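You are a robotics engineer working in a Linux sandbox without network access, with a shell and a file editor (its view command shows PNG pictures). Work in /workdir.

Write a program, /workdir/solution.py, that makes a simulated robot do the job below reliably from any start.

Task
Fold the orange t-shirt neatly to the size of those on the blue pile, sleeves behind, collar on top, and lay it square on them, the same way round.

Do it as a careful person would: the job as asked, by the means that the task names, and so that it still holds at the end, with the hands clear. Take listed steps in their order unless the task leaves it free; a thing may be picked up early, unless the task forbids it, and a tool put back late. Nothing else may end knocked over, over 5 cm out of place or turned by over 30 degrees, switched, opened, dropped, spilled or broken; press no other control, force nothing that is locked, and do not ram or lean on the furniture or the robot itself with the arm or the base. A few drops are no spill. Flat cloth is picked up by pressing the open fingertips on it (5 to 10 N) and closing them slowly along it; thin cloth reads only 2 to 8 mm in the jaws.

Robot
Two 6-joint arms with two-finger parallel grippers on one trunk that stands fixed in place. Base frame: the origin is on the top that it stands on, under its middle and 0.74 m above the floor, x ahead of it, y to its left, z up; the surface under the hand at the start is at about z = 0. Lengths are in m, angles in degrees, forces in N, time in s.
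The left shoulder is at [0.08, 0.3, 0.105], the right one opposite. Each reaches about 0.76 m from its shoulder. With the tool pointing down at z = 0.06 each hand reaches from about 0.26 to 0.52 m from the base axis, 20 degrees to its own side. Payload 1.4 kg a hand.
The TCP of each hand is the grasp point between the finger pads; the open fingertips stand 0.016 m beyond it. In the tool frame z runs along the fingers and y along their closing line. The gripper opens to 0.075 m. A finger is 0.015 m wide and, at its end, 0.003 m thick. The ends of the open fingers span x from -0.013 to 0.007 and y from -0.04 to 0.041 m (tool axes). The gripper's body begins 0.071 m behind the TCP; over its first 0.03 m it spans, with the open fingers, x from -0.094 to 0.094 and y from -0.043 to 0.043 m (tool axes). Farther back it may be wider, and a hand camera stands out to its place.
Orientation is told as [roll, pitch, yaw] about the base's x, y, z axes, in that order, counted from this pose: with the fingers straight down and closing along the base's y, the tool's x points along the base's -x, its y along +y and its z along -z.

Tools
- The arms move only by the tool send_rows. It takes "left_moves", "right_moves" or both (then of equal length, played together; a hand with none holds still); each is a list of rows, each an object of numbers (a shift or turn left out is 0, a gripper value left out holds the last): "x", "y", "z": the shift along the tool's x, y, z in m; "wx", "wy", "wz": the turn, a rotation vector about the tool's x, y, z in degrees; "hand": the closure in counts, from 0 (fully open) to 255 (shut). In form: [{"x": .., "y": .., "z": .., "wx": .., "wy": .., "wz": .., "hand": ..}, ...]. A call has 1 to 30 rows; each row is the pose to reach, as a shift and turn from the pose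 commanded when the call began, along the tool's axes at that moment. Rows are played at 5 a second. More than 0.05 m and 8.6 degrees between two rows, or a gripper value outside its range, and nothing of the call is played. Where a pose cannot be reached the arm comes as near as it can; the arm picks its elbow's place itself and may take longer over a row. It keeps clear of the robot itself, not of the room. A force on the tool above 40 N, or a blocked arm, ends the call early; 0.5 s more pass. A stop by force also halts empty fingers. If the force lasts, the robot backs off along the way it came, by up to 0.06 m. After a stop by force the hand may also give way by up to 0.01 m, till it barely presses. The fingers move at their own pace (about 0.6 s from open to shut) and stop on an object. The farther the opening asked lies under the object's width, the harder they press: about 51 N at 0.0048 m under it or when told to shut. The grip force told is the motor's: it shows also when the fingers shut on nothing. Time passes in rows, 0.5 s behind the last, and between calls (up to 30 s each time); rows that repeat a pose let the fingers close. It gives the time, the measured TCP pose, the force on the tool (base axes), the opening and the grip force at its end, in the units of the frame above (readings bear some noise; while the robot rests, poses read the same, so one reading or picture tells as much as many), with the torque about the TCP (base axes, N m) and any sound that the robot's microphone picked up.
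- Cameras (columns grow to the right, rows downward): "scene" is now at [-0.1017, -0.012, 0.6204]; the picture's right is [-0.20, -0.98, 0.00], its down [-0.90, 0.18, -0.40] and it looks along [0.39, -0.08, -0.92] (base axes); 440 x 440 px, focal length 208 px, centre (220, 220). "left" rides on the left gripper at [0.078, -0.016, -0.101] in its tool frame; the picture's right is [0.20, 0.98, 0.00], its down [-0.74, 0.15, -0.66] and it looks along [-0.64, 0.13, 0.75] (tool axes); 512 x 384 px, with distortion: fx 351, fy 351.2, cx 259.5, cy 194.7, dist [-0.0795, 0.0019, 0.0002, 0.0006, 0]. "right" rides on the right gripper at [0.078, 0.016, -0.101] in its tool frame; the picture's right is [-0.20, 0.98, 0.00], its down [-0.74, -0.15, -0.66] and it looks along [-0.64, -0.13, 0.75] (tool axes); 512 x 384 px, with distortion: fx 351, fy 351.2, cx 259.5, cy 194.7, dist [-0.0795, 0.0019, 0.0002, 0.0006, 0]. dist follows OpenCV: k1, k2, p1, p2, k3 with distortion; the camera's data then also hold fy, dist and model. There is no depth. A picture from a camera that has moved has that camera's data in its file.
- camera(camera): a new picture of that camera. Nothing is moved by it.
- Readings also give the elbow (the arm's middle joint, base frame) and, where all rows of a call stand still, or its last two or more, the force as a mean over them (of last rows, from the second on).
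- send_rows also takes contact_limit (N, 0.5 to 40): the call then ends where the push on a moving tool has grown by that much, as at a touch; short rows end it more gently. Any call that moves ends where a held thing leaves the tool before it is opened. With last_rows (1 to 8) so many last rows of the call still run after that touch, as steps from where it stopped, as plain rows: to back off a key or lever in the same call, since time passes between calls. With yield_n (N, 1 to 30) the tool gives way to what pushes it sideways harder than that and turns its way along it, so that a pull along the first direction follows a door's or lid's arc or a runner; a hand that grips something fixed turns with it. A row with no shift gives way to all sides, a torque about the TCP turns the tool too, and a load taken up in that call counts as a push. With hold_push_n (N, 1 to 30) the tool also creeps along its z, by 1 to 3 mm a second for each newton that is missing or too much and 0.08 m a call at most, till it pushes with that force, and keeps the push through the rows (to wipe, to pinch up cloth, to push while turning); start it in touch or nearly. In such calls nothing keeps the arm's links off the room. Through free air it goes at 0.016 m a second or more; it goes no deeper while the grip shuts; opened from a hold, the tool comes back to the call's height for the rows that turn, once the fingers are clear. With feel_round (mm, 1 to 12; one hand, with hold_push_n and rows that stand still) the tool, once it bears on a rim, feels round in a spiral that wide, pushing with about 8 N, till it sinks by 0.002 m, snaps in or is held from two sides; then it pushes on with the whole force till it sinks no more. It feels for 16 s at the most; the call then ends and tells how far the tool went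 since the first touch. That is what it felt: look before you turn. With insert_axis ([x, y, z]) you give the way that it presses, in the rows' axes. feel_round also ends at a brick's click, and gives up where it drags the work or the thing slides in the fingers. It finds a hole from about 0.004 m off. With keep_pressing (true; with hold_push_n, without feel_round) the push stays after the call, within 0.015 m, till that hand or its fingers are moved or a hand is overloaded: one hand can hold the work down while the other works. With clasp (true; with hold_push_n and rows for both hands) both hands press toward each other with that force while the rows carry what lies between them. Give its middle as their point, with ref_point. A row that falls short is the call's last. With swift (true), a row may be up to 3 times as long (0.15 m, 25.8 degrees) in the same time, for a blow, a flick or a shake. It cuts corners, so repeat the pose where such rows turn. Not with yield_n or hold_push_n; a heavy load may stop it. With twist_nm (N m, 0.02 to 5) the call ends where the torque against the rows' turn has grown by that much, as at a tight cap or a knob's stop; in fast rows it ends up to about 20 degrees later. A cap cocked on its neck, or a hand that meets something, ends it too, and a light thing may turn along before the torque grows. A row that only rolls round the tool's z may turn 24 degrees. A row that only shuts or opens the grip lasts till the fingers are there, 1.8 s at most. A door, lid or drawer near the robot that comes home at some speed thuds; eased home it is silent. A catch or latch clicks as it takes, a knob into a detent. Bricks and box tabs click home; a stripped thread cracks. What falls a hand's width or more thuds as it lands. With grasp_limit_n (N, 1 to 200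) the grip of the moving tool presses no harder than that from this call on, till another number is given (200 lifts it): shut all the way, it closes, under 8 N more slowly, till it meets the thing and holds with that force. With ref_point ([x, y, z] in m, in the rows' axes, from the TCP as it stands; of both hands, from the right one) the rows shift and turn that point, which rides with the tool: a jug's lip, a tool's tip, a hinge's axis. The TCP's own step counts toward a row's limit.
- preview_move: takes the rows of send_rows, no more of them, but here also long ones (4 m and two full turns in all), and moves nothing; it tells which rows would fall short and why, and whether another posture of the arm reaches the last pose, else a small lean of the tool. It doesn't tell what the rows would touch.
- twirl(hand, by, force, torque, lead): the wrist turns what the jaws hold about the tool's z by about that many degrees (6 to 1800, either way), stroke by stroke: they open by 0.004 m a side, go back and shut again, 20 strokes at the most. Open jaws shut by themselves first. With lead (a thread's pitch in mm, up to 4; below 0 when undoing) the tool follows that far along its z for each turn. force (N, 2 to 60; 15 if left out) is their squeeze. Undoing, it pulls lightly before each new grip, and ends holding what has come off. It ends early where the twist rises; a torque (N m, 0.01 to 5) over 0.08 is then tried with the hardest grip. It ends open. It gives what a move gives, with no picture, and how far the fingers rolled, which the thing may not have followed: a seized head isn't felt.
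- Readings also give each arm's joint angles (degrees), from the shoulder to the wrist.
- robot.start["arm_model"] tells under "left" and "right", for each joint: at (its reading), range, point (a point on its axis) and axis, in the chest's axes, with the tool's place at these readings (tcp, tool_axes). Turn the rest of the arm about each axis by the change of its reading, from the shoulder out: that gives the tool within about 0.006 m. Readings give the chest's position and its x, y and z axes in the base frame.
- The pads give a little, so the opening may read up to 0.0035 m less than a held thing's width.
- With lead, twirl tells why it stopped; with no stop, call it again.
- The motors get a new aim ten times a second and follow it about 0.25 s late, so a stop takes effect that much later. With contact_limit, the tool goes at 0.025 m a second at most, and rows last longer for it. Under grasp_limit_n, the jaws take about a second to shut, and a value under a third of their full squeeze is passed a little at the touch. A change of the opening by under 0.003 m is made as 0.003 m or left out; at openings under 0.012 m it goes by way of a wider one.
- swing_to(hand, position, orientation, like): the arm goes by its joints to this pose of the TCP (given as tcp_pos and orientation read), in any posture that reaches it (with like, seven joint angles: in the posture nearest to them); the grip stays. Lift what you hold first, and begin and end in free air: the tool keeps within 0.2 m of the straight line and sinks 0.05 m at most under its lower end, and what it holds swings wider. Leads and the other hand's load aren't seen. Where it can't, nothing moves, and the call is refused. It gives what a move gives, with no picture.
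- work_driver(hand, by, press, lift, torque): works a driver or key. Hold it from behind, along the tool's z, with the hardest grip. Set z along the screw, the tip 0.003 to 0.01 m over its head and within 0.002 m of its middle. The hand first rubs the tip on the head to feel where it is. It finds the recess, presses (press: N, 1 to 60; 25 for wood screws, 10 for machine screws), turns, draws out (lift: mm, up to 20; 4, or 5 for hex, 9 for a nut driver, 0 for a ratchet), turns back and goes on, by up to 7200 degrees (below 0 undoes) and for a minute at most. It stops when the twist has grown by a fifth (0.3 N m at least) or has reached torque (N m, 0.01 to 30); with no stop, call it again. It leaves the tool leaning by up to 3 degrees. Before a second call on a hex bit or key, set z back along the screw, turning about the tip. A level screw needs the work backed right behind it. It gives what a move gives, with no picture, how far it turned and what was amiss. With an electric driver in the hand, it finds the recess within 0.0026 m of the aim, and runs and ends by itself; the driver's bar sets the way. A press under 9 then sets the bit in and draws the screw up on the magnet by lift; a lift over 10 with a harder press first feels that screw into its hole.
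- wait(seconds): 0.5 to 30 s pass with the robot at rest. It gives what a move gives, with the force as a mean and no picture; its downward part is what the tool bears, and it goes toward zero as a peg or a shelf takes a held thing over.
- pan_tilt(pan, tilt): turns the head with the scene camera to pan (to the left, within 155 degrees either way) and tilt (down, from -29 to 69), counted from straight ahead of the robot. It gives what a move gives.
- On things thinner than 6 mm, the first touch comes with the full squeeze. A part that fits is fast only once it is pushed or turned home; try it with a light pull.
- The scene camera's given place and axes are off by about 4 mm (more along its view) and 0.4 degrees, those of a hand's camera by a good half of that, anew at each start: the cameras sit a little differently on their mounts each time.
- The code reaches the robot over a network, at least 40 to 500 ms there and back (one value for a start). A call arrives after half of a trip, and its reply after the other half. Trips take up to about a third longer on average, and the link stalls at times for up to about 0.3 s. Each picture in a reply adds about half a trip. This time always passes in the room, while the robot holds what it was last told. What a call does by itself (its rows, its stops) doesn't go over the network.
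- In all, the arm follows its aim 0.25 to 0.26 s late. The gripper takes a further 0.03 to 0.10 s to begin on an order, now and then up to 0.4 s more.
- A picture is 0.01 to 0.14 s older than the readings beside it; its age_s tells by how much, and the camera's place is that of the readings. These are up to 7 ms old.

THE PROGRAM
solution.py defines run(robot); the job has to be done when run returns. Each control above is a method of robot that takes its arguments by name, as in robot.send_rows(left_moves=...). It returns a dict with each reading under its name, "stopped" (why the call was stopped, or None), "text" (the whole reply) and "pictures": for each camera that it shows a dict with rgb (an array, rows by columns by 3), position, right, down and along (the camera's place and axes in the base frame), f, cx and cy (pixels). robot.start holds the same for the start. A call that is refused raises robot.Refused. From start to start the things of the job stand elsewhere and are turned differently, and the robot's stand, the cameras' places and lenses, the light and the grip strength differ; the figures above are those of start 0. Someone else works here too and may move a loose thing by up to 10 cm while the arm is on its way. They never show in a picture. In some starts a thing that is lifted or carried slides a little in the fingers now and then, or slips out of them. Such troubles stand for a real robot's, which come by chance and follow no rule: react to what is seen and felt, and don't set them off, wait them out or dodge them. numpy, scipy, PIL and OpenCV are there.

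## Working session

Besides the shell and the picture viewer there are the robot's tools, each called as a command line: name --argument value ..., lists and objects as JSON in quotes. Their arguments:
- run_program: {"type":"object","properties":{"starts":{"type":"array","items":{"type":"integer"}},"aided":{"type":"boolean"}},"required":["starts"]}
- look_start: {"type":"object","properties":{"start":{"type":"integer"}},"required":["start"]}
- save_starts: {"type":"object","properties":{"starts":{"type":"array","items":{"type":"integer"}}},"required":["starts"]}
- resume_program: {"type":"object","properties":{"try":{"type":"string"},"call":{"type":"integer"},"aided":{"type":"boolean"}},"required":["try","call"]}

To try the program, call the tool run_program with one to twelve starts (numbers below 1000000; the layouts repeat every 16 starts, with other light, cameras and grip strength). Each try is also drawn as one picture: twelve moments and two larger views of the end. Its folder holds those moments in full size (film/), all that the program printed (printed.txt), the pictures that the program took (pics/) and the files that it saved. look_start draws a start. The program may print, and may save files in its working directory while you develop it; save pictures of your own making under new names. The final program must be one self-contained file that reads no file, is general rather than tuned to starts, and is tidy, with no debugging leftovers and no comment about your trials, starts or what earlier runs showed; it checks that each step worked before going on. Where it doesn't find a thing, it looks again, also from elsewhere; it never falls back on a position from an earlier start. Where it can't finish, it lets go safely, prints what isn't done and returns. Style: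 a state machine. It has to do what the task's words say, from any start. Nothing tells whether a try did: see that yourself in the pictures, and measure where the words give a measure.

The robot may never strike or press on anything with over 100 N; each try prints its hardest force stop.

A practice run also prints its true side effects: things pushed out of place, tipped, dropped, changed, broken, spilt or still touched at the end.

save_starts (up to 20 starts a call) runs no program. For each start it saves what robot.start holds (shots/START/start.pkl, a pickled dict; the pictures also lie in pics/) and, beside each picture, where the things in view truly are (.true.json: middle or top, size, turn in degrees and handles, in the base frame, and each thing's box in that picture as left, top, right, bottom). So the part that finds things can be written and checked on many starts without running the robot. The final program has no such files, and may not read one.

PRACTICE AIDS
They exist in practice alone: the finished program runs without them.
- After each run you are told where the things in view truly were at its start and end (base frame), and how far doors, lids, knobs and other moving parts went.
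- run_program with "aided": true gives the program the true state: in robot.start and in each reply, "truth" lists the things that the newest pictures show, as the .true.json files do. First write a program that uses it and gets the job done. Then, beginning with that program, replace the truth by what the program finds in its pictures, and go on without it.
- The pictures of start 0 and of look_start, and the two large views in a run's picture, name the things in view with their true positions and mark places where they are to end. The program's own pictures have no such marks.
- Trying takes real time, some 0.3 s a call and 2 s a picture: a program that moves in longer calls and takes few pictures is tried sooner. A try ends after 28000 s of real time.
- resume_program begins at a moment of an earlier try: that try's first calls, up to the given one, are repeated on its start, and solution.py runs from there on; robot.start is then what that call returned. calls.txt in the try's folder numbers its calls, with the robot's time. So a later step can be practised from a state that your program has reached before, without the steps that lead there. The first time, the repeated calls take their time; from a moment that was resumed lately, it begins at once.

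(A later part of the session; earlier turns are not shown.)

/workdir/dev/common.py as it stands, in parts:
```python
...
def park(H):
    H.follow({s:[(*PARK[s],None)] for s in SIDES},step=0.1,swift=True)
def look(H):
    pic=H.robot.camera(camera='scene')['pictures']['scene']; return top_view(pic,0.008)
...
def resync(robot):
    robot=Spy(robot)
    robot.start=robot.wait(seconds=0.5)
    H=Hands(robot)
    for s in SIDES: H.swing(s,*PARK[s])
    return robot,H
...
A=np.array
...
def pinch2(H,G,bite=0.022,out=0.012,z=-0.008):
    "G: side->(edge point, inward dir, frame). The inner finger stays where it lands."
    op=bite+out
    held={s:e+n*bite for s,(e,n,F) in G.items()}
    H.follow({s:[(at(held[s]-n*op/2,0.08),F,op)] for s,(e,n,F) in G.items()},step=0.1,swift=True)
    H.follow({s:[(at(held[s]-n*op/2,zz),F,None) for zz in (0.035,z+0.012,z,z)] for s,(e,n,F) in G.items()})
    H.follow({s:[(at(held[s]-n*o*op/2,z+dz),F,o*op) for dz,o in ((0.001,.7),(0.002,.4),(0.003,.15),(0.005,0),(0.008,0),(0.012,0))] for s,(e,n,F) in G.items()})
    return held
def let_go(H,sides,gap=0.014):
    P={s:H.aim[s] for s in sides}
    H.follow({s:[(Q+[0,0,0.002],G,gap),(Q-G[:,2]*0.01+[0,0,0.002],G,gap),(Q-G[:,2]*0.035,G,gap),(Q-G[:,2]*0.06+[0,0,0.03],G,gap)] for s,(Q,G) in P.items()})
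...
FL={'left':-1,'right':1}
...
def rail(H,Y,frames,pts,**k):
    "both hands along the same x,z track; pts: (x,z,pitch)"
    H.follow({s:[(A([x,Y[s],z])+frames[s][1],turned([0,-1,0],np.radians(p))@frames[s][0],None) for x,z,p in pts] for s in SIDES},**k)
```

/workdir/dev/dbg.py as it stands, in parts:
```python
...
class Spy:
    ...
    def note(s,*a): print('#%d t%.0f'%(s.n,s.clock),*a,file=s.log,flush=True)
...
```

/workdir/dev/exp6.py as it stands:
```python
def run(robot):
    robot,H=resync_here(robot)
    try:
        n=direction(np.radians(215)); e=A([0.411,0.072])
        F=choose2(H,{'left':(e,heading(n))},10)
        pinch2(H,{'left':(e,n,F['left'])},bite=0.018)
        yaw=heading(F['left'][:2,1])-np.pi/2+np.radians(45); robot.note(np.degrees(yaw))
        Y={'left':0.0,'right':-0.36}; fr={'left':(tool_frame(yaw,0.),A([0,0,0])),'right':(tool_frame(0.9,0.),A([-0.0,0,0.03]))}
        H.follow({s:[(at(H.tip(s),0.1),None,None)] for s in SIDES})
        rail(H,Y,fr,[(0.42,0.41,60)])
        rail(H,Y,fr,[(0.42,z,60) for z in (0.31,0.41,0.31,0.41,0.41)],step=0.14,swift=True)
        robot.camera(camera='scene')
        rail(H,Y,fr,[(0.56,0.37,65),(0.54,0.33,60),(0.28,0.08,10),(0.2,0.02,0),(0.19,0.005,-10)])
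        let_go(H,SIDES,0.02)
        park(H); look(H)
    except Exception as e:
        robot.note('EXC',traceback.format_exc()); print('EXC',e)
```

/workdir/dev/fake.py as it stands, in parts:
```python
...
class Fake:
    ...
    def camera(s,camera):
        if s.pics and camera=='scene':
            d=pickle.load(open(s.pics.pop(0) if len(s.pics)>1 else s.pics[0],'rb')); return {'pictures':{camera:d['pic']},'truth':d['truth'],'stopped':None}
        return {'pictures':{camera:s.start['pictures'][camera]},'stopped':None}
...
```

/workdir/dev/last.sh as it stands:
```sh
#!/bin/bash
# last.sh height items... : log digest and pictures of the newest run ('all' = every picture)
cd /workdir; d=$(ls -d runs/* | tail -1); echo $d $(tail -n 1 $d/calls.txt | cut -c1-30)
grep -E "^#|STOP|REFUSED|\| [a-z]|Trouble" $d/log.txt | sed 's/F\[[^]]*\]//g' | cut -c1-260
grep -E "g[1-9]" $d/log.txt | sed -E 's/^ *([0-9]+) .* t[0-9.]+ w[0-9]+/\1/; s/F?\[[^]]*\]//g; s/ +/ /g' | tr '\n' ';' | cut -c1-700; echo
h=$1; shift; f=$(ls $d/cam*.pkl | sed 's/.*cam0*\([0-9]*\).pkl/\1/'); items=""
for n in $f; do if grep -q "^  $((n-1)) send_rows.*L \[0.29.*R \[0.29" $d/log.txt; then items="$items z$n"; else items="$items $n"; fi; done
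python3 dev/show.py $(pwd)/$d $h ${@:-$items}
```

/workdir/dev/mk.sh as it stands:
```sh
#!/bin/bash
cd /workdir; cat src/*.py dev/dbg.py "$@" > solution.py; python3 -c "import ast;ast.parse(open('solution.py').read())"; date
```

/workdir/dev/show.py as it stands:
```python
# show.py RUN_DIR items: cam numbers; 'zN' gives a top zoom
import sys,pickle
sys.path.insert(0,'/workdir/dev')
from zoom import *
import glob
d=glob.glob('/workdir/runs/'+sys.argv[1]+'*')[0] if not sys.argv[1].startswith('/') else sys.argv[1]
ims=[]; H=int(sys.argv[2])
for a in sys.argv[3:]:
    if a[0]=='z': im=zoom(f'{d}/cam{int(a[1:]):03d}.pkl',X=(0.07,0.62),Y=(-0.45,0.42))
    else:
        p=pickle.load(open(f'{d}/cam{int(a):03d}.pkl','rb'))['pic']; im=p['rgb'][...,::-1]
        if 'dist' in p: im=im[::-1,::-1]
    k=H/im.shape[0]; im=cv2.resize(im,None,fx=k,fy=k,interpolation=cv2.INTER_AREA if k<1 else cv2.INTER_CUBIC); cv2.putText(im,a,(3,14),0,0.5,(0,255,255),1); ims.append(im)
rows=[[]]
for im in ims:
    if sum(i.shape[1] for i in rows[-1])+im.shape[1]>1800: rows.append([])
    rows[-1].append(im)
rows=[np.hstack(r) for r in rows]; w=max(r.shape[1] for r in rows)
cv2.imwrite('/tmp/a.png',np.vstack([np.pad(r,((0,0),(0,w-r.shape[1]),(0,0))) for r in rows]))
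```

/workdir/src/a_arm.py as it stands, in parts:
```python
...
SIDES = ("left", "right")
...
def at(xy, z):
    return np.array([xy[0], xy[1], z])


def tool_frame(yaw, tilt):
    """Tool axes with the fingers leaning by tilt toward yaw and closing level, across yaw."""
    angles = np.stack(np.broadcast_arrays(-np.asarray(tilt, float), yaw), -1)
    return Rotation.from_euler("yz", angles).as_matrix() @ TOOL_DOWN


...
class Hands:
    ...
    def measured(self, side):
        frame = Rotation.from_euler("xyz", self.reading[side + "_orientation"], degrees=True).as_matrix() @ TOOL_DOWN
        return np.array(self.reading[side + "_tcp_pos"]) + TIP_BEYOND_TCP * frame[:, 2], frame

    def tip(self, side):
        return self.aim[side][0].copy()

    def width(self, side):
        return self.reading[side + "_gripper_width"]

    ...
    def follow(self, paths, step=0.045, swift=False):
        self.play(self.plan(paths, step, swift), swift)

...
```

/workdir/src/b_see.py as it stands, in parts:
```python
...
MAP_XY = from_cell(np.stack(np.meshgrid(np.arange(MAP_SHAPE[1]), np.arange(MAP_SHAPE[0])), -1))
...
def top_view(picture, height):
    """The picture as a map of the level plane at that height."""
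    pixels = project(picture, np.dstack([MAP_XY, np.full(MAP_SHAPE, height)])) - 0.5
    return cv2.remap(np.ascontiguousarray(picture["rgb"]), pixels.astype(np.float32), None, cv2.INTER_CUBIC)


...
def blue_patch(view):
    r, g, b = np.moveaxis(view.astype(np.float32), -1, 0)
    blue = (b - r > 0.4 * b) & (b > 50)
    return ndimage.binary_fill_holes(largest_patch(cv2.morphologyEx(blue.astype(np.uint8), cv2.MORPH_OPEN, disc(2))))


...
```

View /tmp/a.png

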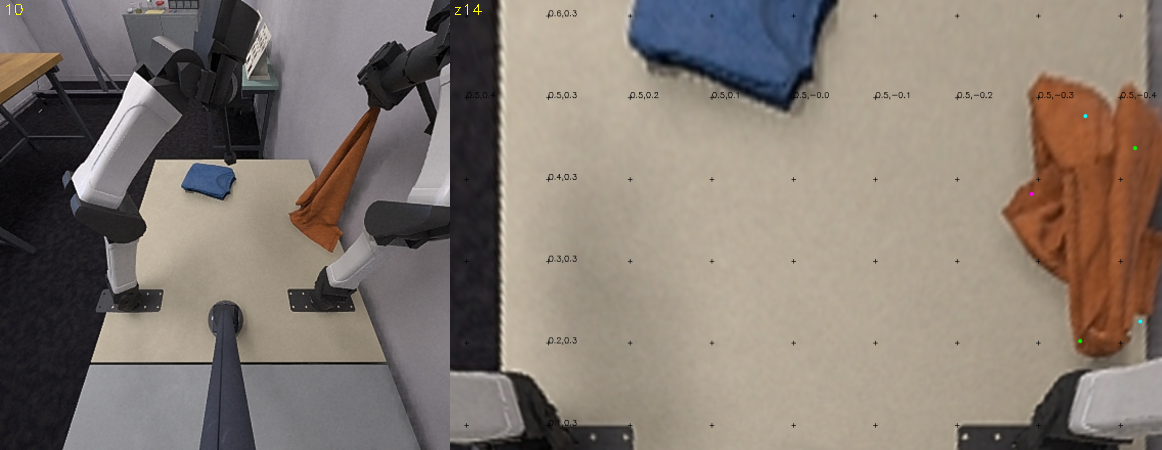

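```bash
cd /workdir && sed -n 5,9p runs/018_start11/log.txt | cut -c1-200; cat > dev/calib.py <<'E'
import pickle,glob,sys
exec(open('/workdir/src/a_arm.py').read()); exec(open('/workdir/src/b_see.py').read())
# pile centre seen vs truth
for s in range(16):
    st=pickle.load(open(f'/workdir/shots/{s}/start.pkl','rb'))
fs=sorted(glob.glob('/workdir/runs/005_*/cam004.pkl'))
for f in fs:
    d=pickle.load(open(f,'rb')); t=[x for x in d['truth'] if 'blue' in x['name']]
    m=blue_patch(top_view(d['pic'],0.025)); c=MAP_XY[m].mean(0)
    tc=np.mean([x['middle'][:2] for x in t],0) if 'middle' in t[0] else None
    print(f.split('/')[-2],(1000*(c-tc)).round())
print(t)
E
python3 dev/calib.py
```

```text
  4 send_rows t85.8 w14 L [0.4058, 0.0672, 0.0886] F[-9.9, 7.1, -4.9] w0.0296 g0 n=4
  5 send_rows t87.2 w20 L [0.4077, 0.0667, 0.0184] F[3.0, -2.6, 7.7] w0.0296 g0 n=4
  6 send_rows t89.0 w27 L [0.3977, 0.0622, 0.0203] F[-0.7, 1.8, -0.1] w0.0017 g0 n=6
#6 t89 -9.99999999999999
  7 send_rows t90.2 w31 L [0.3976, 0.0631, 0.1123] F[-7.9, 5.7, -3.9] w0.0000 g43 R [0.191, -0.1868, 0.1146] F[-1.2, 0.7, -3.0] w0.0029 g50 n=3Traceback (most recent call last):
  File "/workdir/dev/calib.py", line 11, in <module>
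    print(f.split('/')[-2],(1000*(c-tc)).round())
                                  ~^~~
TypeError: unsupported operand type(s) for -: 'float' and 'NoneType'
```

```bash
cd /workdir && python3 - <<'E'
import pickle
d=pickle.load(open('/workdir/runs/005_start11/cam004.pkl','rb')); print([x for x in d['truth']][:2])
s=open('dev/common.py').read()
s=s.replace("""for dz,o in ((0.001,.7),(0.002,.4),(0.003,.15),(0.005,0),(0.008,0),(0.012,0))] for s,(e,n,F) in G.items()})""","""for dz,o in ((0.0007,.7),(0.0014,.4),(0.002,.15),(0.003,0),(0.004,0),(0.005,0),(0.008,0),(0.012,0))] for s,(e,n,F) in G.items()})""")
open('dev/common.py','w').write(s)
E
sed -i 's/bite=0.018/bite=0.028/' dev/exp6.py; dev/mk.sh dev/common.py dev/exp6.py
```

```text
[{'name': 'orange t-shirt', 'centre': [0.16, 0.06, 0.028], 'corners': [[0.246, 0.144, 0.013], [0.051, 0.087, 0.011], [0.1, -0.051, 0.008], [0.259, 0.047, 0.038]], 'top_z': 0.073, 'own_corners': [[0.184, 0.121, 0.002], [0.094, 0.101, 0.002], [0.064, 0.074, 0.001], [0.246, 0.096, 0.001]], 'lies_open': 0.21, 'neck': [0.13, -0.037, 0.002]}, {'name': 'folded blue t-shirt', 'centre': [0.587, 0.073, 0.031], 'size': [0.189, 0.229, 0.021], 'yaw': 165.0, 'tilt': 0, 'foot_top_z': [0.021, 0.042]}]
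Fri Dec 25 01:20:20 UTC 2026
```

resume_program --try "017_start11" --call 50 --aided true

```text
start 11: the program ran to its end; ended at 104 s after 14 calls; force stops 0; side effects: none; picture: runs/019_start11/film.png
truly, at the start (base frame, m): orange t-shirt middle [0.16, 0.06, 0.028], its own corners (two of the hem, then the upper outer ends) [[0.184, 0.121, 0.002], [0.094, 0.101, 0.002], [0.064, 0.074, 0.001], [0.246, 0.096, 0.001]], the middle of its top edge [0.13, -0.037, 0.002], 21% lying open; folded blue t-shirt middle [0.587, 0.073, 0.031], turned 165.0 degrees; folded blue t-shirt middle [0.587, 0.064, 0.01], turned 162.0 degrees
truly, at the end (base frame, m): orange t-shirt middle [0.302, -0.162, 0.006], its own corners (two of the hem, then the upper outer ends) [[0.195, -0.377, 0.011], [0.428, -0.373, 0.002], [0.516, -0.052, 0.001], [0.282, -0.062, 0.005]], the middle of its top edge [0.269, 0.031, 0.002], 80% lying open; folded blue t-shirt middle [0.587, 0.073, 0.031], turned 165.0 degrees
```

```bash
cd /workdir && rm -f /tmp/a.png; dev/last.sh 450
```

```text
runs/019_start11 64 104.2 s camera
#3 t84 choose {'left': 'yaw-55 tilt-0'} room 0.169
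#6 t90 -9.99999999999999
3 R w0.0029 g50;6 L w0.0021 g47 n=8;7 L w0.0021 g46 R w0.0029 g50 n=3;8 L w0.0021 g46 R w0.0029 g50 n=11;9 L w0.0021 g47 R w0.0029 g50 n=5;11 L w0.0021 g46 R w0.0027 g50 n=19;
```

View /tmp/a.png

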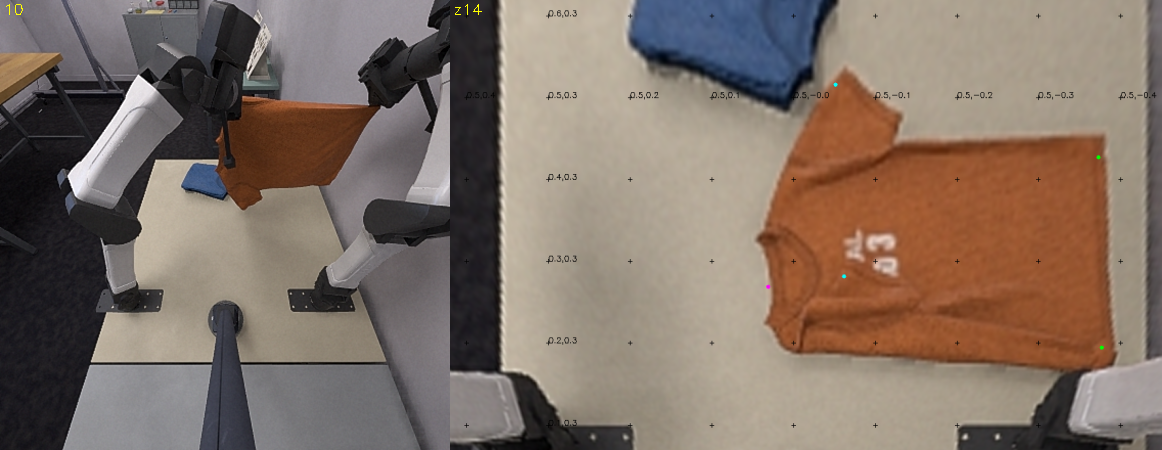

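```bash
cd /workdir && cat >> dev/common.py <<'E'
def pinch3(H,G,op=0.035,z=-0.008):
    "symmetric pinch, G: side->(xy,frame)"
    H.follow({s:[(at(p,0.08),F,op)] for s,(p,F) in G.items()},step=0.1,swift=True)
    H.follow({s:[(at(p,zz),F,None) for zz in (0.035,z+0.012,z,z)] for s,(p,F) in G.items()})
    H.follow({s:[(at(p,z+dz),F,o*op) for dz,o in ((0.001,.7),(0.002,.4),(0.003,.15),(0.004,0),(0.005,0),(0.006,0),(0.009,0),(0.013,0))] for s,(p,F) in G.items()})
E
cat > dev/exp6.py <<'E'
def run(robot):
    robot,H=resync(robot)
    try:
        P={'left':A([0.366,0.0]),'right':A([0.378,-0.362])}
        F={s:tool_frame(FL[s]*np.pi/2,0.) for s in SIDES}
        pinch3(H,{s:(P[s],F[s]) for s in SIDES})
        Y={'left':0.005,'right':-0.363}; fr={s:(F[s],A([0,0,0])) for s in SIDES}
        H.follow({s:[(at(H.tip(s),0.1),None,None)] for s in SIDES})
        rail(H,Y,fr,[(0.42,0.39,60)])
        rail(H,Y,fr,[(0.42,z,60) for z in (0.29,0.39,0.29,0.39,0.39)],step=0.14,swift=True)
        robot.camera(camera='scene')
        rail(H,Y,fr,[(0.56,0.35,65),(0.54,0.31,60),(0.28,0.08,10),(0.21,0.02,0),(0.2,0.005,-10)])
        let_go(H,SIDES,0.02)
        park(H); look(H)
    except Exception as e:
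        robot.note('EXC',traceback.format_exc()); print('EXC',e)
E
dev/mk.sh dev/common.py dev/exp6.py; python3 dev/fake.py 11
```

```text
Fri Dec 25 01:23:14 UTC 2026
11 clock 18
```

resume_program --try "019_start11" --call 64 --aided true

```text
start 11: the program ran to its end; ended at 119 s after 11 calls; force stops 1, the hardest at 40 N; side effects: trial tee is still touched; picture: runs/020_start11/film.png
truly, at the start (base frame, m): orange t-shirt middle [0.16, 0.06, 0.028], its own corners (two of the hem, then the upper outer ends) [[0.184, 0.121, 0.002], [0.094, 0.101, 0.002], [0.064, 0.074, 0.001], [0.246, 0.096, 0.001]], the middle of its top edge [0.13, -0.037, 0.002], 21% lying open; folded blue t-shirt middle [0.587, 0.073, 0.031], turned 165.0 degrees; folded blue t-shirt middle [0.587, 0.064, 0.01], turned 162.0 degrees
truly, at the end (base frame, m): orange t-shirt middle [0.519, -0.141, 0.219], its own corners (two of the hem, then the upper outer ends) [[0.557, -0.341, 0.116], [0.522, -0.353, 0.281], [0.533, -0.021, 0.211], [0.529, -0.058, 0.033]], the middle of its top edge [0.512, 0.037, 0.269], 21% lying open; folded blue t-shirt middle [0.587, 0.073, 0.031], turned 165.0 degrees; folded blue t-shirt middle [0.587, 0.064, 0.01], turned 162.0 degrees
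EXC a move ended early: stopped in row 4 (right hand): the force on the tool passed its limit at 40 N (the readings are from after the stop); the commanded pose is now the measured one
```

```bash
cd /workdir && rm -f /tmp/a.png; dev/last.sh 450
```

```text
runs/020_start11 75 118.6 s send_rows
  11 send_rows t118.6 w38 L [0.492, 0.0027, 0.3606]  w0.0034 g14 R [0.4749, -0.3462, 0.3813]  w0.0019 g55 n=18 STOP stopped in row 4 (right hand): the force on the tool passed its limit at 40 N (the readings are from after the stop); the commanded pose is now 
#11 t119 EXC Traceback (most recent call last):
    raise Trouble(f"a move ended early: {self.reading['stopped'] or 'out of reach'}")
<run_path>.Trouble: a move ended early: stopped in row 4 (right hand): the force on the tool passed its limit at 40 N (the readings are from after the stop); the commanded pose is now the measured one
6 L w0.0034 g14 R w0.0019 g55 n=8;7 L w0.0034 g15 R w0.0019 g55 n=3;8 L w0.0034 g14 R w0.0019 g55 n=8;9 L w0.0034 g14 R w0.0019 g55 n=5;11 L w0.0034 g14 R w0.0019 g55 n=18 STOP stopped in row 4 (right hand): the force on the tool passed its limit at 40 N (the readings are from after the stop); the commanded pose is now the measured one | stops so far: 1, the hardest at 40 N | stopped in row 4 (right hand): the force on the tool passed its limit at 40 N (the readings are from after the stop); the commanded pose is now the measured one;
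```

View /tmp/a.png

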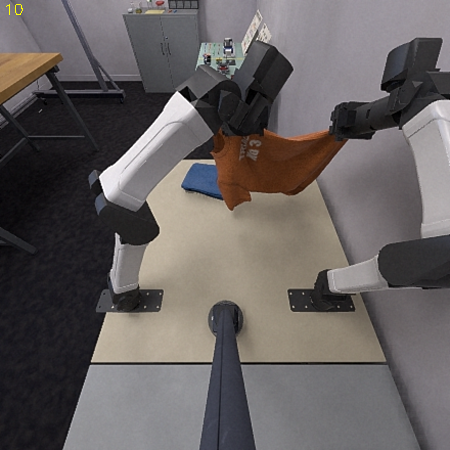

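```bash
cd /workdir && sed -i "s/F={s:tool_frame(FL\[s\]\*np.pi\/2,0.) for s in SIDES}/F={'left':tool_frame(-np.pi\/2,0.),'right':tool_frame(-np.pi\/2,0.45)}/; s/Y={'left':0.005,'right':-0.363}/Y={'left':0.015,'right':-0.353}/" dev/exp6.py; dev/mk.sh dev/common.py dev/exp6.py; python3 dev/fake.py 11
```

```text
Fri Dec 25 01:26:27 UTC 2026
11 clock 19
```

resume_program --try "019_start11" --call 64 --aided true

```text
start 11: the program ran to its end; ended at 125 s after 14 calls; force stops 0; side effects: none; picture: runs/021_start11/film.png
truly, at the start (base frame, m): orange t-shirt middle [0.16, 0.06, 0.028], its own corners (two of the hem, then the upper outer ends) [[0.184, 0.121, 0.002], [0.094, 0.101, 0.002], [0.064, 0.074, 0.001], [0.246, 0.096, 0.001]], the middle of its top edge [0.13, -0.037, 0.002], 21% lying open; folded blue t-shirt middle [0.587, 0.073, 0.031], turned 165.0 degrees; folded blue t-shirt middle [0.587, 0.064, 0.01], turned 162.0 degrees
truly, at the end (base frame, m): orange t-shirt middle [0.372, -0.019, 0.022], its own corners (two of the hem, then the upper outer ends) [[0.311, 0.007, 0.005], [0.483, -0.028, 0.003], [0.34, 0.056, 0.008], [0.444, 0.021, 0.024]], the middle of its top edge [0.279, 0.062, 0.002], 26% lying open; folded blue t-shirt middle [0.587, 0.073, 0.031], turned 165.0 degrees
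```

```bash
cd /workdir && rm -f /tmp/a.png; dev/last.sh 450
```

```text
runs/021_start11 78 125.0 s camera
6 L w0.0038 g6 R w0.0000 g42 n=8;7 L w0.0038 g6 R w0.0000 g42 n=3;8 L w0.0038 g6 R w0.0000 g42 n=8;9 L w0.0038 g6 R w0.0000 g42 n=5;11 L w0.0025 g55 R w0.0000 g42 n=19;
```

View /tmp/a.png

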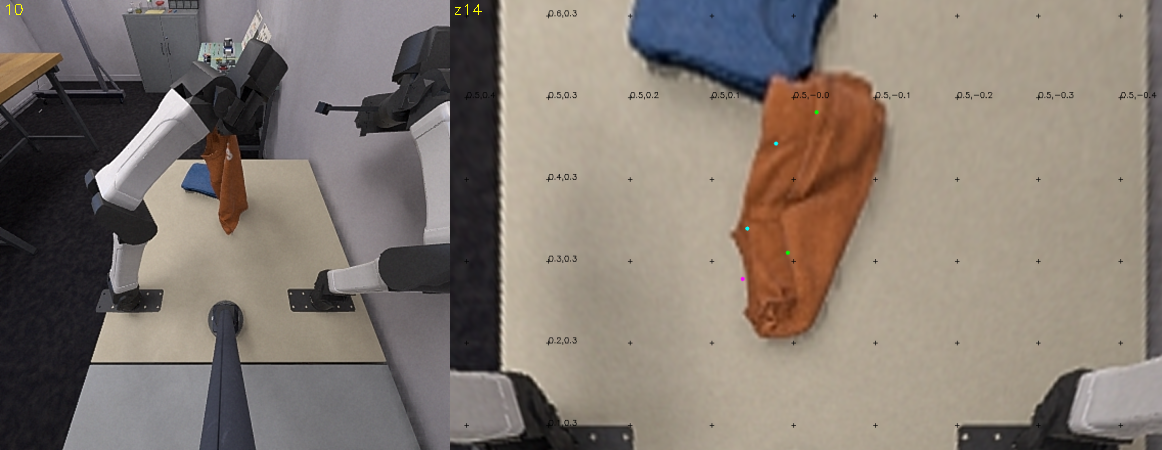

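```bash
cd /workdir && sed -n 4,7p runs/021_start11/log.txt | cut -c1-220; sed -n 4,7p runs/020_start11/log.txt | cut -c1-220; cat > dev/exp7.py <<'E'
def probe(H,s,p,F,op,z,tag):
    r=H.robot
    H.follow({s:[(at(p,0.08),F,op)]},step=0.1,swift=True)
    H.follow({s:[(at(p,zz),F,None) for zz in (0.035,z+0.012,z,z)]})
    f=H.reading[s+'_ft_force'][2]; tz=H.measured(s)[0][2]
    r.camera(camera=s)
    os_=np.linspace(op,0,5)[1:]
    H.follow({s:[(at(p,z+0.0006*(i+1)),F,o) for i,o in enumerate(list(os_)+[0,0])]+[(at(p,z+0.012),F,0),(at(p,0.03),F,0),(at(p,0.06),F,0)]})
    r.camera(camera=s)
    r.note(tag,'Fz',f,'tipz %.4f'%tz,'w',H.width(s),'g',H.reading[s+'_grip_force'])
    H.follow({s:[(at(p,0.03),F,0),(at(p,0.01),F,0),(at(p,0.01),F,0.02),(at(p,0.012),F,0.02),(at(p,0.06),F,0.02)]})
def run(robot):
    robot,H=resync(robot)
    try:
        probe(H,'right',A([0.378,-0.362]),tool_frame(-np.pi/2,0.45),0.035,-0.008,'hem across tilt26')
        probe(H,'right',A([0.28,-0.362]),tool_frame(-np.pi/2,0.45),0.045,-0.012,'hem across tilt26 deeper')
        probe(H,'right',A([0.38,-0.25]),tool_frame(-np.pi/2,0.),0.035,-0.008,'mid')
        probe(H,'right',A([0.33,-0.368]),tool_frame(0.,0.),0.04,-0.008,'hem edge')
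    except Exception as e:
        robot.note('EXC',traceback.format_exc()); print('EXC',e)
E
dev/mk.sh dev/common.py dev/exp7.py; python3 dev/fake.py 11
```

```text
  4 send_rows t108.5 w3 L [0.3635, 0.0014, 0.0931] F[-6.7, 8.2, -4.3] w0.0347 g0 R [0.3785, -0.3556, 0.0948] F[-0.2, -0.7, 3.3] w0.0349 g0 n=5
  5 send_rows t109.9 w6 L [0.3654, -0.002, 0.0196] F[3.5, -5.3, 7.0] w0.0349 g0 R [0.3803, -0.356, 0.0231] F[2.7, 0.7, 11.4] w0.0344 g0 n=4
  6 send_rows t112.1 w16 L [0.3657, -0.0011, 0.0228] F[-2.6, 3.3, -0.8] w0.0038 g6 R [0.3839, -0.3565, 0.0238] F[-3.7, 0.3, 0.2] w0.0000 g42 n=8
  7 send_rows t113.2 w21 L [0.3657, 0.0014, 0.1121] F[1.3, -2.0, -2.7] w0.0038 g6 R [0.3768, -0.356, 0.1111] F[-1.0, -0.7, -3.0] w0.0000 g42 n=3
  4 send_rows t108.5 w2 L [0.3631, 0.0011, 0.0932] F[-6.5, 8.4, -4.4] w0.0353 g0 R [0.3571, -0.35, 0.107] F[-6.8, 13.0, 8.1] w0.0349 g0 n=5
  5 send_rows t109.8 w5 L [0.3653, -0.0021, 0.0197] F[3.6, -5.8, 6.9] w0.0353 g0 R [0.3841, -0.3531, 0.0232] F[-0.4, 11.4, 6.7] w0.0349 g0 n=4
  6 send_rows t112.0 w13 L [0.3659, -0.0003, 0.0222] F[-0.9, 1.4, -0.4] w0.0034 g14 R [0.3813, -0.3505, 0.0266] F[-2.0, 11.0, 1.4] w0.0019 g55 n=8
  7 send_rows t113.2 w18 L [0.3656, 0.002, 0.1105] F[-8.0, 7.2, -5.6] w0.0034 g15 R [0.3785, -0.3413, 0.1033] F[-0.7, 6.5, -6.6] w0.0019 g55 n=3
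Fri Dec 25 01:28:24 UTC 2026
11 clock 29
```

resume_program --try "019_start11" --call 64 --aided true

```text
start 11: the program ran to its end; ended at 122 s after 11 calls; force stops 1, the hardest at 40 N; side effects: trial tee is still touched; picture: runs/022_start11/film.png
truly, at the start (base frame, m): orange t-shirt middle [0.16, 0.06, 0.028], its own corners (two of the hem, then the upper outer ends) [[0.184, 0.121, 0.002], [0.094, 0.101, 0.002], [0.064, 0.074, 0.001], [0.246, 0.096, 0.001]], the middle of its top edge [0.13, -0.037, 0.002], 21% lying open; folded blue t-shirt middle [0.587, 0.073, 0.031], turned 165.0 degrees; folded blue t-shirt middle [0.587, 0.064, 0.01], turned 162.0 degrees
truly, at the end (base frame, m): orange t-shirt middle [0.302, -0.162, 0.006], its own corners (two of the hem, then the upper outer ends) [[0.195, -0.378, 0.011], [0.425, -0.374, 0.002], [0.516, -0.052, 0.001], [0.282, -0.062, 0.005]], the middle of its top edge [0.269, 0.031, 0.002], 79% lying open; folded blue t-shirt middle [0.587, 0.073, 0.031], turned 165.0 degrees
EXC a move ended early: stopped in row 4 (right hand): the force on the tool passed its limit at 40 N (the readings are from after the stop); the commanded pose is now the measured one
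```

```bash
cd /workdir && rm -f /tmp/a.png; dev/last.sh 330 | grep -v ";"
```

```text
runs/022_start11 75 122.2 s send_rows
#8 t118 hem across tilt26 Fz 11.2 tipz 0.0088 w 0.0 g 18.8
#11 t122 EXC Traceback (most recent call last):
    raise Trouble(f"a move ended early: {self.reading['stopped'] or 'out of reach'}")
```

View /tmp/a.png

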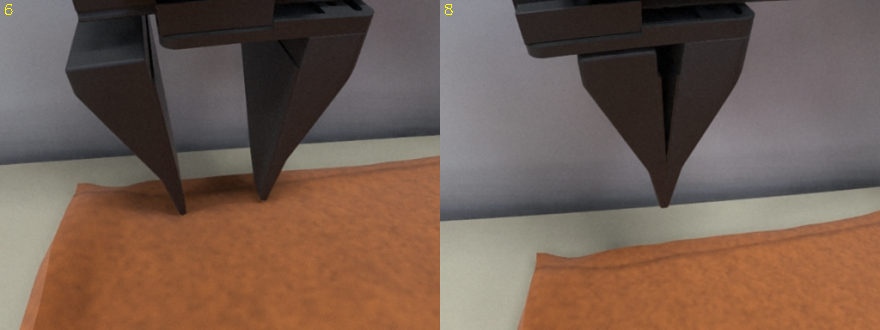

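```bash
cd /workdir && ls && ls dev src runs | head -100 && cat src/a_arm.py
```

```text
dev
pics
runs
shots
solution.py
src
start0
dev:
__pycache__
calib.py
common.py
crop.py
dbg.py
exp1.py
exp2.py
exp3.py
exp4.py
exp5.py
exp6.py
exp7.py
fake.py
fitcol.py
kin.py
last.sh
lib0.py
mk.sh
mont.py
reachmap.py
sheet.py
show.py
t_kin.py
top.py
zoom.py

runs:
002_start1
003_start5
004_start15
004_start5
004_start7
004_start9
005_start0
005_start1
005_start11
005_start13
005_start14
005_start15
005_start2
005_start4
005_start5
005_start7
005_start8
005_start9
006_start4
007_start11
008_start0
008_start1
008_start2
008_start3
009_start4
010_start4
011_start4
012_start4
013_start4
014_start4
015_start11
016_start4
017_start11
018_start11
019_start11
020_start11
021_start11
022_start11

src:
a_arm.py
b_see.py
import cv2
import numpy as np
from scipy import ndimage, optimize
from scipy.spatial.transform import Rotation

# ---------------------------------------------------------------- the arms

SIDES = ("left", "right")
ARM_BASE = {"left": np.array([0.06, 0.3]), "right": np.array([0.06, -0.3])}
SHOULDER = np.array([0.02, 0.105])          # out from the first axis, and up
UPPER_ARM, FOREARM, FOREARM_BEND = 0.264, 0.2522, np.radians(13.76)
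WRIST_LINK = 0.074
TIP_BEYOND_TCP = 0.016
WRIST_TO_TIP = np.array([0.044, 0.0, 0.166 + TIP_BEYOND_TCP])   # tool axes
JOINT_LOW = np.radians([-140, -60, 20, -85, -80, -114])
JOINT_HIGH = np.radians([140, 115, 168, 85, 80, 114])
TOOL_DOWN = np.diag([-1.0, 1.0, -1.0])
TOOL_AHEAD = np.array([[0.0, 0, 1], [0, 1, 0], [-1, 0, 0]])
EXTRA_PITCH = np.radians(sorted(range(-70, 150), key=abs))
FULL_OPENING = 0.075
ELBOW_SIDEWAYS = 0.365                      # the elbows stay over the robot's own top
HAND_BALLS = np.array([[0, 0, -0.03], [-0.045, 0, -0.1], [0.08, 0, -0.124], -WRIST_TO_TIP])
HAND_RADII = np.array([0.025, 0.075, 0.02, 0.055])
ARM_TO_ARM_RADII = np.array([0.035, 0.062, 0.03, 0.062])
ARM_ROOM = 0.018                            # kept free between the arms
FOREARM_SPOTS = np.array([0.2, 0.4, 0.6, 0.8])
HEAD_POST = np.array([[-0.028, 0, 0], [-0.228, 0, 0.5]])
ROW_SHIFT, ROW_TURN = 0.05, np.radians(8.6)


class Trouble(Exception):
    """A step that cannot be carried out as planned."""


def unit(v):
    v = np.asarray(v, float)
    return v / (np.linalg.norm(v, axis=-1, keepdims=True) + 1e-12)


def heading(v):
    return np.arctan2(v[1], v[0])


def direction(angle):
    return np.array([np.cos(angle), np.sin(angle)])


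def left_of(v):
    return np.array([-v[1], v[0]])


def at(xy, z):
    return np.array([xy[0], xy[1], z])


def tool_frame(yaw, tilt):
    """Tool axes with the fingers leaning by tilt toward yaw and closing level, across yaw."""
    angles = np.stack(np.broadcast_arrays(-np.asarray(tilt, float), yaw), -1)
    return Rotation.from_euler("yz", angles).as_matrix() @ TOOL_DOWN


def solve_arm(side, tip, frame):
    """Closed-form inverse kinematics for any number of poses: joints, reachable, elbow, wrist."""
    wrist = tip - frame @ WRIST_TO_TIP
    out = wrist[..., :2] - ARM_BASE[side]
    swing = np.arctan2(out[..., 1], out[..., 0])
    ahead = np.stack([np.cos(swing), np.sin(swing), 0 * swing], -1)
    across = np.stack([-np.sin(swing), np.cos(swing), 0 * swing], -1)
    fingers = frame[..., 2]
    splay = np.arcsin(np.clip((fingers * across).sum(-1), -1, 1))
    pitch = np.arctan2(fingers[..., 2], (fingers * ahead).sum(-1))
    r = np.linalg.norm(out, axis=-1) - WRIST_LINK * np.cos(pitch) - SHOULDER[0]
    z = wrist[..., 2] - WRIST_LINK * np.sin(pitch) - SHOULDER[1]
    cos_bend = (r * r + z * z - UPPER_ARM ** 2 - FOREARM ** 2) / (2 * UPPER_ARM * FOREARM)
    bend = np.arccos(np.clip(cos_bend, -1, 1))
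    upper = np.arctan2(z, r) + np.arctan2(FOREARM * np.sin(bend), UPPER_ARM + FOREARM * np.cos(bend))
    fore = upper - bend - FOREARM_BEND
    below = ahead * np.sin(pitch)[..., None] - np.cos(pitch)[..., None] * [0, 0, 1]
    roll = np.arctan2(-(frame[..., 1] * below).sum(-1), (frame[..., 0] * below).sum(-1))
    joints = np.stack([swing, np.pi / 2 - upper, bend + FOREARM_BEND, fore - pitch, splay, roll], -1)
    elbow = at(ARM_BASE[side], SHOULDER[1]) + ahead * (SHOULDER[0] + UPPER_ARM * np.cos(upper))[..., None]
    elbow[..., 2] += UPPER_ARM * np.sin(upper)
    reachable = ((joints > JOINT_LOW) & (joints < JOINT_HIGH)).all(-1) & (np.abs(cos_bend) < 0.96)
    reachable &= np.abs(elbow[..., 1]) < ELBOW_SIDEWAYS
    return joints, reachable, elbow, wrist


def distance_to_segment(points, a, b):
    along, offset = (b - a)[..., None, :], points - a[..., None, :]
    t = np.clip((offset * along).sum(-1) / (along * along).sum(-1), 0, 1)
    return np.linalg.norm(offset - t[..., None] * along, axis=-1)


def hand_balls(tip, frame):
    return tip[..., None, :] + np.swapaxes(frame @ HAND_BALLS.T, -1, -2)


def room_to_body(side, tip, frame, elbow):
    """How far the hand stays from its own arm and from the head's post."""
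    balls, foot = hand_balls(tip, frame), at(ARM_BASE[side], 0.0)
    shoulder = at(ARM_BASE[side], SHOULDER[1])
    gaps = np.minimum.reduce([distance_to_segment(balls, foot, shoulder) - 0.058,
                              distance_to_segment(balls, shoulder, elbow) - 0.045,
                              distance_to_segment(balls, *HEAD_POST) - 0.094])
    return (gaps - HAND_RADII).min(-1)


def room_between_arms(poses):
    """poses: per side (tip, frame), any number of them."""
    balls = []
    for side in SIDES:
        tip, frame = poses[side]
        _, _, elbow, wrist = solve_arm(side, tip, frame)
        forearm = wrist[..., None, :] + FOREARM_SPOTS[:, None] * (elbow + [0, 0, 0.05] - wrist)[..., None, :]
        balls.append(np.concatenate([hand_balls(tip, frame), forearm], -2))
    radii = np.r_[ARM_TO_ARM_RADII, np.full(len(FOREARM_SPOTS), 0.05)]
    gaps = np.linalg.norm(balls[0][..., :, None, :] - balls[1][..., None, :, :], axis=-1) - radii[:, None] - radii
    return gaps.min((-1, -2))


def usable(side, tip, frame):
    _, reachable, elbow, _ = solve_arm(side, tip, frame)
    return reachable & (room_to_body(side, tip, frame, elbow) > 0.02)


def wrist_angles(side, tip, frame):
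    """Pitch in the arm's plane, splay out of it and roll, the last two kept within their ranges."""
    joints = solve_arm(side, tip, frame)[0]
    pitch = np.pi / 2 - joints[1] - joints[2] - joints[3]
    return np.r_[pitch, np.clip(joints[4:], JOINT_LOW[4:] + 1e-3, JOINT_HIGH[4:] - 1e-3)]


def wrist_frame(side, tip, angles):
    local = Rotation.from_euler("YZX", angles.reshape(-1, 3) * [-1, 1, 1]).as_matrix() @ TOOL_AHEAD
    local = local.reshape(*angles.shape, 3)
    out = tip[..., :2] - ARM_BASE[side]
    aside = np.clip((local @ WRIST_TO_TIP)[..., 1] / np.linalg.norm(out, axis=-1), -1, 1)
    swing = np.arctan2(out[..., 1], out[..., 0]) - np.arcsin(aside)
    return Rotation.from_euler("z", swing.reshape(-1, 1)).as_matrix().reshape(local.shape) @ local


def reachable_angles(side, tips, angles):
    """The wrist angles along a path, each pitched by as little as brings its pose within reach."""
    angles = angles.copy()
    bad = ~usable(side, tips, wrist_frame(side, tips, angles))
    if bad.any():
        options = angles[bad][:, None] + EXTRA_PITCH[:, None] * [1, 0, 0]
        good = usable(side, tips[bad][:, None], wrist_frame(side, tips[bad][:, None], options))
        if not good.any(1).all():
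            raise Trouble(f"the {side} hand cannot reach {tips[bad][good.any(1).argmin()].round(3)}")
        angles[bad] = options[np.arange(len(options)), good.argmax(1)]
    return angles


def closure(opening):
    return 255.0 * (1 - opening / FULL_OPENING)


class Hands:
    """Moves the fingertips along paths in the base frame and keeps track of the commanded poses."""

    def __init__(self, robot):
        self.robot = robot
        self.reading = robot.start
        self.aim = {side: self.measured(side) for side in SIDES}
        self.opening = {side: FULL_OPENING for side in SIDES}

    def measured(self, side):
        frame = Rotation.from_euler("xyz", self.reading[side + "_orientation"], degrees=True).as_matrix() @ TOOL_DOWN
        return np.array(self.reading[side + "_tcp_pos"]) + TIP_BEYOND_TCP * frame[:, 2], frame

    def tip(self, side):
        return self.aim[side][0].copy()

    def width(self, side):
        return self.reading[side + "_gripper_width"]

    def swing(self, side, tip, frame):
        angles = Rotation.from_matrix(frame @ TOOL_DOWN).as_euler("xyz", degrees=True)
        tcp = tip - TIP_BEYOND_TCP * frame[:, 2]
        self.reading = self.robot.swing_to(hand=side, position=tcp.tolist(), orientation=angles.tolist())
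        self.aim[side] = (tip, frame)

    def plan(self, paths, step=0.045, swift=False):
        """Rows for paths: per hand, equally many waypoints (tip, frame or None, opening or None)."""
        scale = 3 if swift else 1
        last = {side: np.r_[self.aim[side][0], wrist_angles(side, *self.aim[side]), self.opening[side]]
                for side in paths}
        wanted = {side: self.aim[side][1] for side in paths}
        rows = {side: [] for side in paths}
        for waypoints in zip(*paths.values()):
            goal = {}
            for side, (tip, frame, opening) in zip(paths, waypoints):
                wanted[side] = wanted[side] if frame is None else frame
                goal[side] = np.r_[tip, wrist_angles(side, np.asarray(tip, float), wanted[side]),
                                   last[side][6] if opening is None else opening]
                goal[side][3:6] = reachable_angles(side, goal[side][None, :3], goal[side][None, 3:6])
            times = np.linspace(0, 1, 25)
            for _ in range(5):
                poses = {side: self._stretch(side, last[side], goal[side], times) for side in paths}
                sizes = np.max([self._row_sizes(*poses[side][:2], step, scale * ROW_TURN) for side in paths], 0)
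                if len(times) != 25 and sizes.max() < 1.04:
                    break
                progress = np.r_[0, np.cumsum(sizes + 1e-6)]
                count = int(np.ceil(progress[-1] * (1 if len(times) == 25 else 1.1) - 1e-3)) or 1
                times = np.interp(np.linspace(0, progress[-1], count + (count == 24) + 1), progress, times)
            else:
                raise Trouble("no smooth way for the wrist")
            for side in paths:
                rows[side] += list(zip(*poses[side]))[1:]
            last = goal
        both = {side: tuple(np.array([row[k] for row in rows[side]]) for k in (0, 1)) if side in rows else self.aim[side]
                for side in SIDES}
        if room_between_arms(both).min() < min(ARM_ROOM, room_between_arms(self.aim) - 0.002):
            raise Trouble("the arms would come too near each other")
        return rows

    @staticmethod
    def _stretch(side, start, goal, times):
        states = start + times[:, None] * (goal - start)
        tips = states[:, :3]
        angles = np.vstack([states[:1, 3:6], reachable_angles(side, tips[1:], states[1:, 3:6])])
        return tips, wrist_frame(side, tips, angles), states[:, 6]

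    @staticmethod
    def _row_sizes(tips, frames, shift, turn):
        shifts = np.linalg.norm(np.diff(tips - TIP_BEYOND_TCP * frames[:, :, 2], axis=0), axis=1)
        turns = Rotation.from_matrix(np.swapaxes(frames[:-1], 1, 2) @ frames[1:]).magnitude()
        return np.maximum(shifts / shift, turns / (0.95 * turn))

    def follow(self, paths, step=0.045, swift=False):
        self.play(self.plan(paths, step, swift), swift)

    def play(self, rows, swift=False):
        for first in range(0, len(next(iter(rows.values()))), 30):
            call = {"swift": True} if swift else {}
            for side, part in rows.items():
                part = part[first:first + 30]
                call[side + "_moves"] = [self._row(side, *pose) for pose in part]
                self.aim[side], self.opening[side] = part[-1][:2], part[-1][2]
            self.reading = self.robot.send_rows(**call)
            if self.reading["stopped"] or "out of reach" in self.reading["text"]:
                for side in rows:
                    self.aim[side] = self.measured(side)
                raise Trouble(f"a move ended early: {self.reading['stopped'] or 'out of reach'}")

    def _row(self, side, tip, frame, opening):
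        tip0, frame0 = self.aim[side]
        shift = frame0.T @ (tip - tip0 - TIP_BEYOND_TCP * (frame - frame0)[:, 2])
        turn = Rotation.from_matrix(frame0.T @ frame).as_rotvec(degrees=True)
        values = [*shift, *turn, np.clip(closure(opening), 0, 255)]
        return dict(zip(("x", "y", "z", "wx", "wy", "wz", "hand"), map(float, values)))
```

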